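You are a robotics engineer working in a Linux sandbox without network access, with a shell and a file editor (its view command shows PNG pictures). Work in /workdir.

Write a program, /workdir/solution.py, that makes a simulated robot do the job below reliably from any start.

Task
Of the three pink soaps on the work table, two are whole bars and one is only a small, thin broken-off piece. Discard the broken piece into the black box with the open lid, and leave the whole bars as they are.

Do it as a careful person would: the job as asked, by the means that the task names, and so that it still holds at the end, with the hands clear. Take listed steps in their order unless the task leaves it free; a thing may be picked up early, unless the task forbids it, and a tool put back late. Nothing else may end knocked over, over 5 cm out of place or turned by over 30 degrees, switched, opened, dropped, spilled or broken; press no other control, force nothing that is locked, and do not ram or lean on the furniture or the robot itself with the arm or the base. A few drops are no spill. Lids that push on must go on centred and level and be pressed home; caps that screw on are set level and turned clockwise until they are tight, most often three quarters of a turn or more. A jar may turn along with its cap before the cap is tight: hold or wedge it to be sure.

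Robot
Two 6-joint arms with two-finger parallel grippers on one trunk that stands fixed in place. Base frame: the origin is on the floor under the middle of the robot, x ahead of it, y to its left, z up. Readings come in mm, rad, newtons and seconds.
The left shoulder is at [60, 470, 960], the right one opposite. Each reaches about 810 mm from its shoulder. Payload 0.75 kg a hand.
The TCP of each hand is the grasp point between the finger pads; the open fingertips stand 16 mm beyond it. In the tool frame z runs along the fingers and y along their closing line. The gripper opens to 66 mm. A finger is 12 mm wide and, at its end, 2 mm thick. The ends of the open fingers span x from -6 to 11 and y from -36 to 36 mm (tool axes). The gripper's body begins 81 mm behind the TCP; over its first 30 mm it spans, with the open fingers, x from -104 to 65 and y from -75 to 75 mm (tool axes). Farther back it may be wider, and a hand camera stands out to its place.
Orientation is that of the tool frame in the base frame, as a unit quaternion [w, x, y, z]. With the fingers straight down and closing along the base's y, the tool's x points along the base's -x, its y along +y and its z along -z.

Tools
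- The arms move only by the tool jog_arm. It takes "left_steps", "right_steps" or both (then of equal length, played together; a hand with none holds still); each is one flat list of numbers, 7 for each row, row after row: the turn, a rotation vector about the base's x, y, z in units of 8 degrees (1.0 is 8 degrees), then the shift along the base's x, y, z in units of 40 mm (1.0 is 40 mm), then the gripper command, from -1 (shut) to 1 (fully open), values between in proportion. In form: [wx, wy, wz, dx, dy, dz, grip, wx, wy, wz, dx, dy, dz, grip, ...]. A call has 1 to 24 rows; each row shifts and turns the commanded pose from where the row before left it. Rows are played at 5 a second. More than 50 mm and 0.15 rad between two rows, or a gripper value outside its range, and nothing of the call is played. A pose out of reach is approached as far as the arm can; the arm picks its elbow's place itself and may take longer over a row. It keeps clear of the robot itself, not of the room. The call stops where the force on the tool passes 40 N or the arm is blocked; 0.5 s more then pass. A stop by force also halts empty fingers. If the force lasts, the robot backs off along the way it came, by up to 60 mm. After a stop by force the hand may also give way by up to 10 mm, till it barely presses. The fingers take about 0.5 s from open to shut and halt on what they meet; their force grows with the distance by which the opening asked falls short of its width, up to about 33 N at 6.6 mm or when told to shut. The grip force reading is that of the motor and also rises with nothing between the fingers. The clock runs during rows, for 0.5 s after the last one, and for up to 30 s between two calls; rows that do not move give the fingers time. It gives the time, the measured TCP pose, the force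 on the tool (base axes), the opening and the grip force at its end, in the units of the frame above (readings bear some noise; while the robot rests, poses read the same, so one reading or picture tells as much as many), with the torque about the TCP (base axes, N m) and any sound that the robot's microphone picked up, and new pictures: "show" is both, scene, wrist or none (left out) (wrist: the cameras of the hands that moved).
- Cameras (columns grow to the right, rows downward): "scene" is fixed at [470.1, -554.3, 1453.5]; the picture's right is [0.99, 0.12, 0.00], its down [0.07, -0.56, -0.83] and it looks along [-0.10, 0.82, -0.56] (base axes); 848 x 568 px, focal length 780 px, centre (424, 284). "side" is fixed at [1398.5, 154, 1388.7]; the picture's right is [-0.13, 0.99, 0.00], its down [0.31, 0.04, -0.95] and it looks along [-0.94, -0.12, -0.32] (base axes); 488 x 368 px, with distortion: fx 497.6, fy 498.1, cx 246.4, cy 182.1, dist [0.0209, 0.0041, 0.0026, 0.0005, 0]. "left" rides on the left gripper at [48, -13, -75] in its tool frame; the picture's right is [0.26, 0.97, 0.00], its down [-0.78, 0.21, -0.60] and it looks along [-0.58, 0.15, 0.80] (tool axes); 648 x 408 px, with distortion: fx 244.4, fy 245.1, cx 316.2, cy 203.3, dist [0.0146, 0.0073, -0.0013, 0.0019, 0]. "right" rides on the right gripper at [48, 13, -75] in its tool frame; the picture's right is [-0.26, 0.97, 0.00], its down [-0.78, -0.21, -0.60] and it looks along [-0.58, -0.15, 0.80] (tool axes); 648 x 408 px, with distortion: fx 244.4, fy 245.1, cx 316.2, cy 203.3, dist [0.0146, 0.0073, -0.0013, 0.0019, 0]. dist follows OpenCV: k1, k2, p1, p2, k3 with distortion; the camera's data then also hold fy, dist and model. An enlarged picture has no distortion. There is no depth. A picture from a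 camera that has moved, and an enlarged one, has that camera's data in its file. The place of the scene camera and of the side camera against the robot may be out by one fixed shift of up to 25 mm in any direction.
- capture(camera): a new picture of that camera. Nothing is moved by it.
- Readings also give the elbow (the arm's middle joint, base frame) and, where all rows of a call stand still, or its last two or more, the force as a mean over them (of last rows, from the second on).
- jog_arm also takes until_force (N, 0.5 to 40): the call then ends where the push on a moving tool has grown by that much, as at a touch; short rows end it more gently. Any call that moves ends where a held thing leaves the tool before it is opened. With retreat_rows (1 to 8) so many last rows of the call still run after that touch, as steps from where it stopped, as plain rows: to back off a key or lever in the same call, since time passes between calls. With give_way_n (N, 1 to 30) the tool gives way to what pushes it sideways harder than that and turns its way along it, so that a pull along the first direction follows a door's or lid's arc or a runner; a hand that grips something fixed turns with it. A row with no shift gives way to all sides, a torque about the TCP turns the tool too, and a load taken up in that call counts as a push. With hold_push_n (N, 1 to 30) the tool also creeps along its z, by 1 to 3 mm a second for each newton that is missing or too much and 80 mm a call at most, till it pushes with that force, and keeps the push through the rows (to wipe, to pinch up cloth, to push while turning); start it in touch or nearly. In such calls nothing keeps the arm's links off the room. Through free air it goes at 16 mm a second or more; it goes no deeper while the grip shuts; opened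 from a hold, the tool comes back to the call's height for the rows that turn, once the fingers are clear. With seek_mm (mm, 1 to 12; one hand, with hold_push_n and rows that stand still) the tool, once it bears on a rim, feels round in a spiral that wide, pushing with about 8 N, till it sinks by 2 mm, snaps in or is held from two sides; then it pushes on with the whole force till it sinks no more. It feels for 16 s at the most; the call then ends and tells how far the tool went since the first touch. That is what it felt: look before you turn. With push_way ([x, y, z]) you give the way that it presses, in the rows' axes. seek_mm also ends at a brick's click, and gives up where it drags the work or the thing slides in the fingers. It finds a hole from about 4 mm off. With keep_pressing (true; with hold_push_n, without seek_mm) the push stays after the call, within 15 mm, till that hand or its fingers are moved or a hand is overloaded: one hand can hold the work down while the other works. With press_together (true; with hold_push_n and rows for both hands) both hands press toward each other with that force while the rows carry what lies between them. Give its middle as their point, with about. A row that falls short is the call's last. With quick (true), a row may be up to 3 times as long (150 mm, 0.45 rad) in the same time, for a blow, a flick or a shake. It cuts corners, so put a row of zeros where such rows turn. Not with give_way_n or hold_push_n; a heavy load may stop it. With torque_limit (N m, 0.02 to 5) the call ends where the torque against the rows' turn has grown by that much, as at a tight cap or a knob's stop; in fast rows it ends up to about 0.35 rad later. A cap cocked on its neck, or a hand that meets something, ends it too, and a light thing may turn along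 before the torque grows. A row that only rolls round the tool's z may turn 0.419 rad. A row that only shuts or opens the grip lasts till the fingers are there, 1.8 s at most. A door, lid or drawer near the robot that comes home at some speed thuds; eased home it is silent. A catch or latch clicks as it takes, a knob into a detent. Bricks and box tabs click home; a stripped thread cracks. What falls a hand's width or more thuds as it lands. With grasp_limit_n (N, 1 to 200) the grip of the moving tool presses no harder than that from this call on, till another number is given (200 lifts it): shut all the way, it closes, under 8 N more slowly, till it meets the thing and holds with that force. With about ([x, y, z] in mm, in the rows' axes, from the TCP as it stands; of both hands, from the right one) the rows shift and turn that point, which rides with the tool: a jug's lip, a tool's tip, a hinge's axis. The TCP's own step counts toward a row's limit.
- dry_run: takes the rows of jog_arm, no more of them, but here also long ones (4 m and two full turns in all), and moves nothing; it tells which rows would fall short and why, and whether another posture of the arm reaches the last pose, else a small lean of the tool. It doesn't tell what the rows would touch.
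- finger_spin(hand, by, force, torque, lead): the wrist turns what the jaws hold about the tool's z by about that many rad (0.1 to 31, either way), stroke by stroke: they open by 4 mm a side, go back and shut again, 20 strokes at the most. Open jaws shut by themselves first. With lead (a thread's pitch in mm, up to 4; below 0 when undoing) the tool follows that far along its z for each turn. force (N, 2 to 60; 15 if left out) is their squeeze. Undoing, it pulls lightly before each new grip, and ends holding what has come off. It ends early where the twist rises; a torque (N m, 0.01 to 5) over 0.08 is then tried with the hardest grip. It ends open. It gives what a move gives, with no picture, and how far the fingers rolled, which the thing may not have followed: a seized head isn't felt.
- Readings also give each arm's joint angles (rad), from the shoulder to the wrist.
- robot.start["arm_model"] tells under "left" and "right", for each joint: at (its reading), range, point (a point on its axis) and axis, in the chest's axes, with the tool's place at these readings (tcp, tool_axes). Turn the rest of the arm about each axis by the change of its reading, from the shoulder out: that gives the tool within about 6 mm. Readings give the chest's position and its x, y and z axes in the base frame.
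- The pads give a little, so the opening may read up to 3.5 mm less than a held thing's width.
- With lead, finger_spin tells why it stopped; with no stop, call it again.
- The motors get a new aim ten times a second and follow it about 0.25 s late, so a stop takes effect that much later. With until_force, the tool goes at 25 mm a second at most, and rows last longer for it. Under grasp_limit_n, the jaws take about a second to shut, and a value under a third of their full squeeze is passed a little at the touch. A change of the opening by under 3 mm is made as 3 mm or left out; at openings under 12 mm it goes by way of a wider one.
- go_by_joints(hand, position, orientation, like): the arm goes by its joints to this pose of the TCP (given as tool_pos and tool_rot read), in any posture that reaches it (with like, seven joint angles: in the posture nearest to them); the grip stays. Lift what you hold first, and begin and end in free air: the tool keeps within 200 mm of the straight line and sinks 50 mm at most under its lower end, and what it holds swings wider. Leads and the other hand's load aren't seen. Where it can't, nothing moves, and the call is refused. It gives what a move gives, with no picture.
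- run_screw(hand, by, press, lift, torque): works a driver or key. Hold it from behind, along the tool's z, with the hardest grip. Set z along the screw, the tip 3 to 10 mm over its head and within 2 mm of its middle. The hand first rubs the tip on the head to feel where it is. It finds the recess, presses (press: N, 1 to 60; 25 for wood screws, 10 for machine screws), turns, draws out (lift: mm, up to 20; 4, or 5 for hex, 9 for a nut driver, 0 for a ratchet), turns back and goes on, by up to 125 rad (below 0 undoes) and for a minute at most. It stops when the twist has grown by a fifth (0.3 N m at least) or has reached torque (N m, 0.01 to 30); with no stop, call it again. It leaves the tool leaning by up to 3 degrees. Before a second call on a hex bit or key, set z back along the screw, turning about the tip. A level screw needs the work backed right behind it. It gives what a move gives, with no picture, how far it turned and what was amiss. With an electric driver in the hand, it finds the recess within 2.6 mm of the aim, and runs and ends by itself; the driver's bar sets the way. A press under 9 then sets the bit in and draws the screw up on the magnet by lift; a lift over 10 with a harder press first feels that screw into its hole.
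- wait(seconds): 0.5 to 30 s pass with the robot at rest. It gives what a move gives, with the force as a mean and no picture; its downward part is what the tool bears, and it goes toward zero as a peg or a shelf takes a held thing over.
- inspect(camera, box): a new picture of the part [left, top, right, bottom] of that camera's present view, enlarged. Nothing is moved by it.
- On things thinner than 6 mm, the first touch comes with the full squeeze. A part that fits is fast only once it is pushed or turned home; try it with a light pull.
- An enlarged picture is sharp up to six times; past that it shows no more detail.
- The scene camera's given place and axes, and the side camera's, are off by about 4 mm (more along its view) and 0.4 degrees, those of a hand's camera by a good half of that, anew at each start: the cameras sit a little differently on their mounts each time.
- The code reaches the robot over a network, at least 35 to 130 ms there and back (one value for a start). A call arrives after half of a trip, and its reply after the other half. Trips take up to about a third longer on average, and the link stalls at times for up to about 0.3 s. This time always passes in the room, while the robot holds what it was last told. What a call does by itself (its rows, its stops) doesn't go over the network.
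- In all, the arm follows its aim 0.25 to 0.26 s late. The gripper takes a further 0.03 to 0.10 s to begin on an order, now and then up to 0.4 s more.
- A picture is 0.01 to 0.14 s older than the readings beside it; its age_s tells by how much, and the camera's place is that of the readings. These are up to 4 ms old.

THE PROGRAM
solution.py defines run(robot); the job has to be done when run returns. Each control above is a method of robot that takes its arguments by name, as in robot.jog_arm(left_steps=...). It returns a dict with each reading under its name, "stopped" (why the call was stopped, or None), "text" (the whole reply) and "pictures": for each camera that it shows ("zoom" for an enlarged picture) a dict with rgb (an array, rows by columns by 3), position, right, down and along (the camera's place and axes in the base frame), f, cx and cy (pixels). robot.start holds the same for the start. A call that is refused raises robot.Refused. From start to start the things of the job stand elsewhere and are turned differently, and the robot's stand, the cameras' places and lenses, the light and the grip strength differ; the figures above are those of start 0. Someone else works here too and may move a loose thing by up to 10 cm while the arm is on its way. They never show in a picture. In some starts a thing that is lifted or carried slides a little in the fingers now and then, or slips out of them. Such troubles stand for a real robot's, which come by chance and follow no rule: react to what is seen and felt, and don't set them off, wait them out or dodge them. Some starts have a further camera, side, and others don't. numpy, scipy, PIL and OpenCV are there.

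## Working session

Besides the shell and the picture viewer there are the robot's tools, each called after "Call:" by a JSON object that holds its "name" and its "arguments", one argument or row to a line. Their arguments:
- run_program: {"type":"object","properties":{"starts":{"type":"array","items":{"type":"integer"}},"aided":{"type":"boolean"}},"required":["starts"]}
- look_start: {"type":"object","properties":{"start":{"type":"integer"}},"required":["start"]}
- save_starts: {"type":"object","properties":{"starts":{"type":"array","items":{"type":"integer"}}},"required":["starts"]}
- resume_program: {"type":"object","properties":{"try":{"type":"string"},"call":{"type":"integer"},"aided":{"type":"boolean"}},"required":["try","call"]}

Start 0 reads:
time_s: 0.0
left_tool_pos: [305.6, 180.2, 1128.0]
left_tool_rot: [-0.003, 0.001, 1.0, 0.005]
left_force: [-0.6, 0.1, -0.7]
left_ft_torque: [-0.02, 0.03, 0.01]
left_gripper_width: 66.1
left_grip_force: 0.0
left_joint angles: [0.869, 0.11, 0.0, 1.204, 0.0, 1.84, 0.866]
left_elbow: [120.0, 400.0, 1252.0]
right_tool_pos: [281.2, -73.1, 1127.5]
right_tool_rot: [-0.003, -0.001, 1.0, -0.005]
right_force: [-0.4, 0.3, -1.0]
right_ft_torque: [0.01, -0.02, 0.02]
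right_gripper_width: 66.1
right_grip_force: 0.1
right_joint angles: [1.063, 0.445, 0.0, 0.707, 0.0, 2.004, 1.061]
right_elbow: [149.0, -309.9, 1204.8]
chest position: [-0.0, 0.1, 960.0]
chest axes: [[1.0, 0.0, 0.0], [0.0, 1.0, 0.0], [0.0, 0.0, 1.0]]
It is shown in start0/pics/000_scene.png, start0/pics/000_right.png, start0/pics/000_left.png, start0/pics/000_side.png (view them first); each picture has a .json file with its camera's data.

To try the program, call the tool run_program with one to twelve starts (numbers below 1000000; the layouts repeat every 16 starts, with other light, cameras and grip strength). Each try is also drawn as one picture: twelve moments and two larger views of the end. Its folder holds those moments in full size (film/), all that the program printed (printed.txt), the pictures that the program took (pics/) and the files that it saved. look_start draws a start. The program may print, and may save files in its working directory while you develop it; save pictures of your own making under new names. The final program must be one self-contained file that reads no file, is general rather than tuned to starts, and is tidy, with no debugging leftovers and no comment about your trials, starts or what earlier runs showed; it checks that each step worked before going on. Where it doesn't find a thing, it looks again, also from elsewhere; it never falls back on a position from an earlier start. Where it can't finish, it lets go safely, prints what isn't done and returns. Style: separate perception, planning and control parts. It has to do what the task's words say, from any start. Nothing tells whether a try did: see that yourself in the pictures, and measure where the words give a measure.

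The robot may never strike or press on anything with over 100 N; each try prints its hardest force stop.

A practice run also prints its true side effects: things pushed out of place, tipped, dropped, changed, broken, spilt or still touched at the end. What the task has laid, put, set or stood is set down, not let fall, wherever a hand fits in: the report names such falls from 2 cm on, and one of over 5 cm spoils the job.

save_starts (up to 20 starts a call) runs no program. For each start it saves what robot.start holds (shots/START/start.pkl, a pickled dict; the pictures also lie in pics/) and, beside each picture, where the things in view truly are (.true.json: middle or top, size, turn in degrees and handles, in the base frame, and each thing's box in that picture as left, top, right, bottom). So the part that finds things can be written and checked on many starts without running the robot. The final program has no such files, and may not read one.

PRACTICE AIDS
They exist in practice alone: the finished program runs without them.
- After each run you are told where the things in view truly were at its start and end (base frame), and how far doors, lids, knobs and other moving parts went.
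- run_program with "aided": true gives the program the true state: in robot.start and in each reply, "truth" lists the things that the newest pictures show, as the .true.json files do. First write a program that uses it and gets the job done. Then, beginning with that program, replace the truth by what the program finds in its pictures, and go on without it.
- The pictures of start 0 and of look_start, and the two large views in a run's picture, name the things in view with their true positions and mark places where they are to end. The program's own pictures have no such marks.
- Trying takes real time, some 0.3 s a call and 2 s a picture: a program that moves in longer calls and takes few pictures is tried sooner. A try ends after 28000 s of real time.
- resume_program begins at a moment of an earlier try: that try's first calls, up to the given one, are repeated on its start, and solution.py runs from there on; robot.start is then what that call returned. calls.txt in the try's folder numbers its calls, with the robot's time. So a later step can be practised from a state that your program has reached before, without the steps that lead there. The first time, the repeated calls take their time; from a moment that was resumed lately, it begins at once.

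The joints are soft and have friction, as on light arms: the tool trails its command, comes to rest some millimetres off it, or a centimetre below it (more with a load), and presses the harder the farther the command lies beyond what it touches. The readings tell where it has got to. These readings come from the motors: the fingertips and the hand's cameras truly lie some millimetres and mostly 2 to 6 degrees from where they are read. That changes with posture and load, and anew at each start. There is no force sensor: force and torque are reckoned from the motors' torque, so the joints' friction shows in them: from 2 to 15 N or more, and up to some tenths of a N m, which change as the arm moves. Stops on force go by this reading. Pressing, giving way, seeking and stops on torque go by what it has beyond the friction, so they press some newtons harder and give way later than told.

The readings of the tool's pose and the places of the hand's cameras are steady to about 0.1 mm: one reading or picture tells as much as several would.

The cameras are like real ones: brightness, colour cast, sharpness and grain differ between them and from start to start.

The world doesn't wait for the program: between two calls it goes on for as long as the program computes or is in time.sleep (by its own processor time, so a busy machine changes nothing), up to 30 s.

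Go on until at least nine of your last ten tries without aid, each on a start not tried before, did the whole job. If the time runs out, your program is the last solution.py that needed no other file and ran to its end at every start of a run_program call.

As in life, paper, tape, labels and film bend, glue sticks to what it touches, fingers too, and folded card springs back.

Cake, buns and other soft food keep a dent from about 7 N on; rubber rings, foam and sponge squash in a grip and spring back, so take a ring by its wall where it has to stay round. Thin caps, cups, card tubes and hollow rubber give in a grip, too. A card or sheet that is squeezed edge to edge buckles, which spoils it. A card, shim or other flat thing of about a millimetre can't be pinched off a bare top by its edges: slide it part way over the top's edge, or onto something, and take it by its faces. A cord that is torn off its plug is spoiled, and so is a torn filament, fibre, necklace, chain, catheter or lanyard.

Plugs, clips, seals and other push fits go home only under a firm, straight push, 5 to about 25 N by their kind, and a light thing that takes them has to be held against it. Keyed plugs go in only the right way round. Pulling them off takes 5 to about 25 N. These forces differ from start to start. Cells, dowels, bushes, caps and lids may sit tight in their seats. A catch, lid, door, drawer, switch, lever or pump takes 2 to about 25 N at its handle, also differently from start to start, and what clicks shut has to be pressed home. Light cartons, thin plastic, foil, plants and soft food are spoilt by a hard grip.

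```bash
cd /workdir; ls -laR . | head -50; cat start0/pics/*.json
```

```text
.:
total 16
drwxr-xr-x  4 agent agent 4096 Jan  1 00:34 .
drwxr-xr-x 22 root  root  4096 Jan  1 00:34 ..
drwxr-xr-x  2 agent agent 4096 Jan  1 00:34 pics
drwxr-xr-x  3 agent agent 4096 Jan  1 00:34 start0

./pics:
total 8
drwxr-xr-x 2 agent agent 4096 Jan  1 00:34 .
drwxr-xr-x 4 agent agent 4096 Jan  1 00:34 ..

./start0:
total 12
drwxr-xr-x 3 agent agent 4096 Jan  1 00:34 .
drwxr-xr-x 4 agent agent 4096 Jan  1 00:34 ..
drwxr-xr-x 2 agent agent 4096 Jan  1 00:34 pics

./start0/pics:
total 1712
drwxr-xr-x 2 agent agent   4096 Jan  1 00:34 .
drwxr-xr-x 3 agent agent   4096 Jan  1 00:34 ..
-rw-r--r-- 1 agent agent    271 Jan  1  1970 000_left.json
-rw-r--r-- 1 agent agent 405388 Jan  1  1970 000_left.png
-rw-r--r-- 1 agent agent    275 Jan  1  1970 000_right.json
-rw-r--r-- 1 agent agent 390081 Jan  1  1970 000_right.png
-rw-r--r-- 1 agent agent    196 Jan  1  1970 000_scene.json
-rw-r--r-- 1 agent agent 678019 Jan  1  1970 000_scene.png
-rw-r--r-- 1 agent agent    274 Jan  1  1970 000_side.json
-rw-r--r-- 1 agent agent 249624 Jan  1  1970 000_side.png
{"position": [257.5, 166.4, 1202.8], "right": [-0.2554, 0.9668, 0.0114], "down": [0.78, 0.1992, 0.5933], "along": [0.5713, 0.1605, -0.805], "f": 244.4, "cx": 316.2, "cy": 203.3, "fy": 245.1, "dist": [0.0146, 0.0073, -0.0013, 0.0019, 0], "model": "radial", "age_s": 0.028}{"position": [234.4, -60.7, 1203.0], "right": [0.254, 0.9672, -0.0121], "down": [0.7791, -0.1971, 0.5951], "along": [0.5731, -0.1606, -0.8036], "f": 244.4, "cx": 316.2, "cy": 203.3, "fy": 245.1, "dist": [0.0146, 0.0073, -0.0013, 0.0019, 0], "model": "radial", "age_s": 0.047}{"position": [470.1, -554.3, 1453.5], "right": [0.9927, 0.1203, 0.0], "down": [0.0678, -0.5594, -0.8261], "along":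 [-0.0994, 0.8201, -0.5635], "f": 780.3, "cx": 424.0, "cy": 284.0, "age_s": 0.099}{"position": [1398.5, 154.0, 1388.7], "right": [-0.1307, 0.9914, 0.0], "down": [0.3148, 0.0415, -0.9483], "along": [-0.9401, -0.1239, -0.3175], "f": 497.6, "cx": 246.4, "cy": 182.1, "fy": 498.1, "dist": [0.0209, 0.0041, 0.0026, 0.0005, 0], "model": "radial", "age_s": 0.055}
```

View /workdir/start0/pics/000_scene.png

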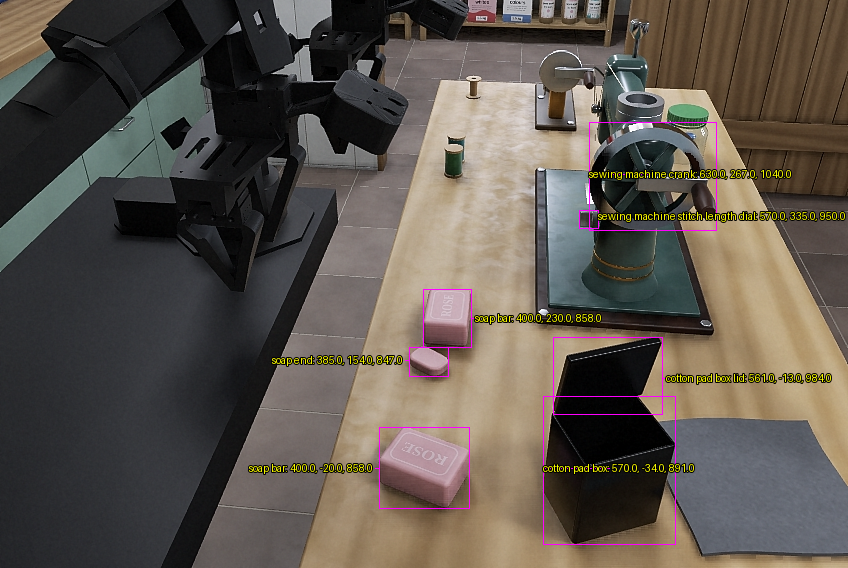

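View /workdir/start0/pics/000_right.png

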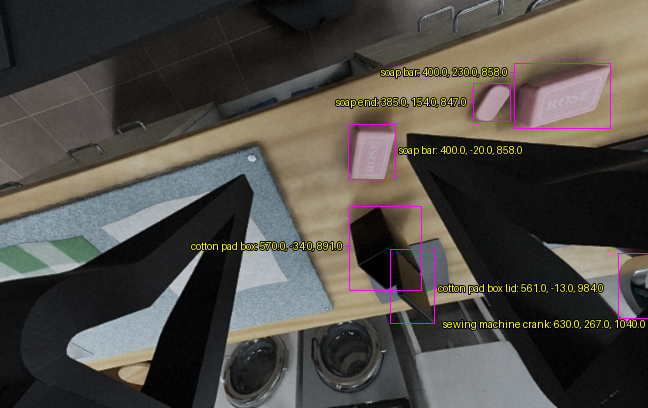

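View /workdir/start0/pics/000_left.png

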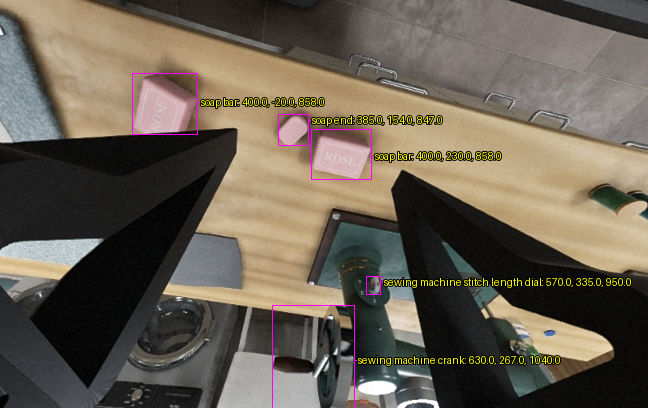

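View /workdir/start0/pics/000_side.png

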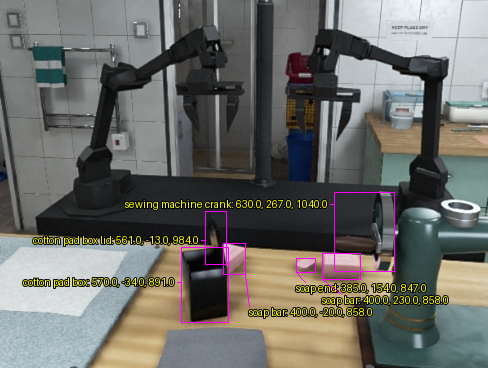

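Call:
{"name": "save_starts", "arguments": {
  "starts": [0,1,2,3,4,5,6,7,8,9,10,11,12,13,14,15]
}}

```text
shots/0: start.pkl, pics/000_scene.true.json, pics/000_right.true.json, pics/000_left.true.json, pics/000_side.true.json
shots/1: start.pkl, pics/000_scene.true.json, pics/000_right.true.json, pics/000_left.true.json, pics/000_side.true.json
shots/2: start.pkl, pics/000_scene.true.json, pics/000_right.true.json, pics/000_left.true.json, pics/000_side.true.json
shots/3: start.pkl, pics/000_scene.true.json, pics/000_right.true.json, pics/000_left.true.json, pics/000_side.true.json
shots/4: start.pkl, pics/000_scene.true.json, pics/000_right.true.json, pics/000_left.true.json, pics/000_side.true.json
shots/5: start.pkl, pics/000_scene.true.json, pics/000_right.true.json, pics/000_left.true.json, pics/000_side.true.json
shots/6: start.pkl, pics/000_scene.true.json, pics/000_right.true.json, pics/000_left.true.json, pics/000_side.true.json
shots/7: start.pkl, pics/000_scene.true.json, pics/000_right.true.json, pics/000_left.true.json, pics/000_side.true.json
shots/8: start.pkl, pics/000_scene.true.json, pics/000_right.true.json, pics/000_left.true.json, pics/000_side.true.json
shots/9: start.pkl, pics/000_scene.true.json, pics/000_right.true.json, pics/000_left.true.json, pics/000_side.true.json
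shots/10: start.pkl, pics/000_scene.true.json, pics/000_right.true.json, pics/000_left.true.json, pics/000_side.true.json
shots/11: start.pkl, pics/000_scene.true.json, pics/000_right.true.json, pics/000_left.true.json, pics/000_side.true.json
shots/12: start.pkl, pics/000_scene.true.json, pics/000_right.true.json, pics/000_left.true.json, pics/000_side.true.json
shots/13: start.pkl, pics/000_scene.true.json, pics/000_right.true.json, pics/000_left.true.json, pics/000_side.true.json
shots/14: start.pkl, pics/000_scene.true.json, pics/000_right.true.json, pics/000_left.true.json, pics/000_side.true.json
shots/15: start.pkl, pics/000_scene.true.json, pics/000_right.true.json, pics/000_left.true.json, pics/000_side.true.json
```

```bash
cd /workdir; ls shots/0 shots/0/pics; cat shots/0/pics/000_scene.true.json; echo; python -c "
import pickle
d=pickle.load(open('shots/0/start.pkl','rb'))
for k,v in d.items():
    if k=='pictures':
        for c,p in v.items(): print(c,{a:(b.shape if a=='rgb' else b) for a,b in p.items()})
    else: print(k,repr(v))
"; nproc; free -g; python --version; pip list 2>/dev/null
```

```text
shots/0:
pics
start.pkl

shots/0/pics:
000_left.json
000_left.png
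000_left.true.json
000_right.json
000_right.png
000_right.true.json
000_scene.json
000_scene.png
000_scene.true.json
000_side.json
000_side.png
000_side.true.json
{"time_s": 0.0, "things": [{"name": "soap end", "centre": [385.0, 154.0, 847.0], "size": [31.0, 46.0, 14.0], "yaw": -123.0, "tilt": 0, "foot_top_z": [840.0, 854.0], "box": [409, 347, 448, 376]}, {"name": "cotton pad box", "centre": [570.0, -34.0, 891.0], "size": [88.0, 70.0, 102.0], "yaw": 24.0, "tilt": 0, "foot_top_z": [840.0, 942.0], "box": [543, 396, 675, 544]}, {"name": "soap bar", "centre": [400.0, 230.0, 858.0], "size": [76.0, 54.0, 36.0], "yaw": 90.0, "tilt": 0, "foot_top_z": [840.0, 876.0], "box": [423, 289, 471, 347]}, {"name": "soap bar", "centre": [400.0, -20.0, 858.0], "size": [76.0, 54.0, 36.0], "yaw": 160.0, "tilt": 0, "foot_top_z": [840.0, 876.0], "box": [379, 427, 469, 508]}, {"name": "cotton pad box lid", "centre": [561.0, -13.0, 984.0], "handles": [[563.0, -18.0, 1018.0]], "moves": "turns", "axis": [-0.91, -0.4, 0.0], "pivot": [557.0, -4.0, 951.0], "now": 80.0, "shut_open": [0.0, 80.0], "box": [553, 337, 662, 414]}, {"name": "sewing machine crank", "centre": [630.0, 267.0, 1040.0], "handles": [[675.0, 224.0, 1040.0]], "moves": "turns", "axis": [0.0, -1.0, 0.0], "pivot": [620.0, 280.0, 1040.0], "now": -0.0, "shut_open": [0.0, 360.0], "box": [589, 122, 716, 230]}, {"name": "sewing machine stitch length dial", "centre": [570.0, 335.0, 950.0], "handles": [[565.0, 335.0, 950.0]], "moves": "turns", "axis": [1.0, 0.0, 0.0], "pivot": [580.0, 335.0, 950.0], "now": 0.0, "shut_open": [0.0, 120.0], "box": [579, 210, 598, 228]}]}
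stopped None
text 'time_s: 0.0\nleft_tool_pos: [305.6, 180.2, 1128.0]\nleft_tool_rot: [-0.003, 0.001, 1.0, 0.005]\nleft_force: [-0.6, 0.1, -0.7]\nleft_ft_torque: [-0.02, 0.03, 0.01]\nleft_gripper_width: 66.1\nleft_grip_force: 0.0\nleft_joint angles: [0.869, 0.11, 0.0, 1.204, 0.0, 1.84, 0.866]\nleft_elbow: [120.0, 400.0, 1252.0]\nright_tool_pos: [281.2, -73.1, 1127.5]\nright_tool_rot: [-0.003, -0.001, 1.0, -0.005]\nright_force: [-0.4, 0.3, -1.0]\nright_ft_torque: [0.01, -0.02, 0.02]\nright_gripper_width: 66.1\nright_grip_force: 0.1\nright_joint angles: [1.063, 0.445, 0.0, 0.707, 0.0, 2.004, 1.061]\nright_elbow: [149.0, -309.9, 1204.8]\nchest position: [-0.0, 0.1, 960.0]\nchest axes: [[1.0, 0.0, 0.0], [0.0, 1.0, 0.0], [0.0, 0.0, 1.0]]'
time_s 0.0
left_tool_pos [305.6, 180.2, 1128.0]
left_tool_rot [-0.003, 0.001, 1.0, 0.005]
left_force [-0.6, 0.1, -0.7]
left_ft_torque [-0.02, 0.03, 0.01]
left_gripper_width 66.1
left_grip_force 0.0
left_joint angles [0.869, 0.11, 0.0, 1.204, 0.0, 1.84, 0.866]
left_elbow [120.0, 400.0, 1252.0]
right_tool_pos [281.2, -73.1, 1127.5]
right_tool_rot [-0.003, -0.001, 1.0, -0.005]
right_force [-0.4, 0.3, -1.0]
right_ft_torque [0.01, -0.02, 0.02]
right_gripper_width 66.1
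right_grip_force 0.1
right_joint angles [1.063, 0.445, 0.0, 0.707, 0.0, 2.004, 1.061]
right_elbow [149.0, -309.9, 1204.8]
chest position [-0.0, 0.1, 960.0]
chest axes [[1.0, 0.0, 0.0], [0.0, 1.0, 0.0], [0.0, 0.0, 1.0]]
scene {'position': array([ 470.1, -554.3, 1453.5]), 'right': array([0.9927, 0.1203, 0.    ]), 'down': array([ 0.0678, -0.5594, -0.8261]), 'along': array([-0.0994,  0.8201, -0.5635]), 'f': 780.3, 'cx': 424.0, 'cy': 284.0, 'age_s': 0.099, 'rgb': (568, 848, 3)}
right {'position': array([ 234.4,  -60.7, 1203. ]), 'right': array([ 0.254 ,  0.9672, -0.0121]), 'down': array([ 0.7791, -0.1971,  0.5951]), 'along': array([ 0.5731, -0.1606, -0.8036]), 'f': 244.4, 'cx': 316.2, 'cy': 203.3, 'fy': 245.1, 'dist': array([ 0.0146,  0.0073, -0.0013,  0.0019,  0.    ]), 'model': 'radial', 'age_s': 0.047, 'rgb': (408, 648, 3)}
left {'position': array([ 257.5,  166.4, 1202.8]), 'right': array([-0.2554,  0.9668,  0.0114]), 'down': array([0.78  , 0.1992, 0.5933]), 'along': array([ 0.5713,  0.1605, -0.805 ]), 'f': 244.4, 'cx': 316.2, 'cy': 203.3, 'fy': 245.1, 'dist': array([ 0.0146,  0.0073, -0.0013,  0.0019,  0.    ]), 'model': 'radial', 'age_s': 0.028, 'rgb': (408, 648, 3)}
side {'position': array([1398.5,  154. , 1388.7]), 'right': array([-0.1307,  0.9914,  0.    ]), 'down': array([ 0.3148,  0.0415, -0.9483]), 'along': array([-0.9401, -0.1239, -0.3175]), 'f': 497.6, 'cx': 246.4, 'cy': 182.1, 'fy': 498.1, 'dist': array([0.0209, 0.0041, 0.0026, 0.0005, 0.    ]), 'model': 'radial', 'age_s': 0.055, 'rgb': (368, 488, 3)}
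arm_model {'left': {'at': [0.86848, 0.11065, 0.0, 1.20375, -0.0007, 1.84028, 0.86638], 'range': [[-3.05433, 3.05433], [-1.81514, 1.22173], [0.0, 0.0], [0.03491, 3.10669], [-3.05433, 3.05433], [-1.8326, 2.19911], [-3.05433, 3.05433]], 'point': [[60.0, 470.0, -48.0], [60.0, 470.0, 0.0], [60.0, 470.0, 0.0], [119.6, 399.5, 291.6], [244.6, 251.9, 342.3], [307.1, 178.0, 367.7], [306.3, 179.1, 263.0]], 'axis': [[0.0, 0.0, -1.0], [0.7633, 0.646, 0.0], [0.0, 0.0, 0.0], [0.7633, 0.646, 0.0], [-0.6249, 0.7383, -0.2537], [0.7632, 0.6462, 0.0006], [0.0079, -0.0103, 0.9999]], 'slides': [False, False, False, False, False, False, False], 'tcp': [305.6, 180.1, 168.0], 'tool_axes': [[-1.0, 0.001, 0.0072], [0.0011, 0.9999, 0.0103], [-0.0071, 0.0103, -0.9999]]}, 'right': {'at': [1.06238, 0.44523, 0.0, 0.70616, 0.00017, 2.00294, 1.06029], 'range': [[-3.05433, 3.05433], [-1.81514, 1.22173], [0.0, 0.0], [0.03491, 3.10669], [-3.05433, 3.05433], [-1.8326, 2.19911], [-3.05433, 3.05433]], 'point': [[60.0, -470.0, -48.1], [60.0, -470.0, 0.0], [60.0, -470.0, 0.0], [149.0, -310.2, 245.1], [237.9, -150.6, 326.6], [282.4, -70.9, 367.3], [281.7, -72.0, 262.6]], 'axis': [[0.0, 0.0, 1.0], [-0.8736, 0.4867, 0.0], [0.0, 0.0, 0.0], [-0.8736, 0.4867, 0.0], [0.4445, 0.7978, 0.4073], [-0.8736, 0.4867, 0.0001], [-0.0063, -0.0111, -0.9999]], 'slides': [False, False, False, False, False, False, False], 'tcp': [281.2, -73.1, 167.6], 'tool_axes': [[-1.0, -0.0014, 0.0055], [-0.0015, 0.9999, -0.0111], [-0.0055, -0.0111, -0.9999]]}}
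2
               total        used        free      shared  buff/cache   available
Mem:               3           0           3           0           0           3
Swap:              0           0           0
Python 3.13.15
```

```bash
cd /workdir; mkdir -p dev; python -c "
import pickle,numpy as np,cv2
for c in ['scene','left','right','side']:
  for g in range(4):
    ims=[]
    for s in range(g*4,g*4+4):
        d=pickle.load(open(f'shots/{s}/start.pkl','rb'))
        im=np.ascontiguousarray(d['pictures'][c]['rgb'][:,:,::-1]).copy()
        cv2.putText(im,str(s),(10,30),0,1,(0,255,255),2)
        ims.append(im)
    cv2.imwrite(f'dev/m_{c}_{g}.png',np.vstack([np.hstack(ims[:2]),np.hstack(ims[2:])]))
"
```

```text
(no output)
```

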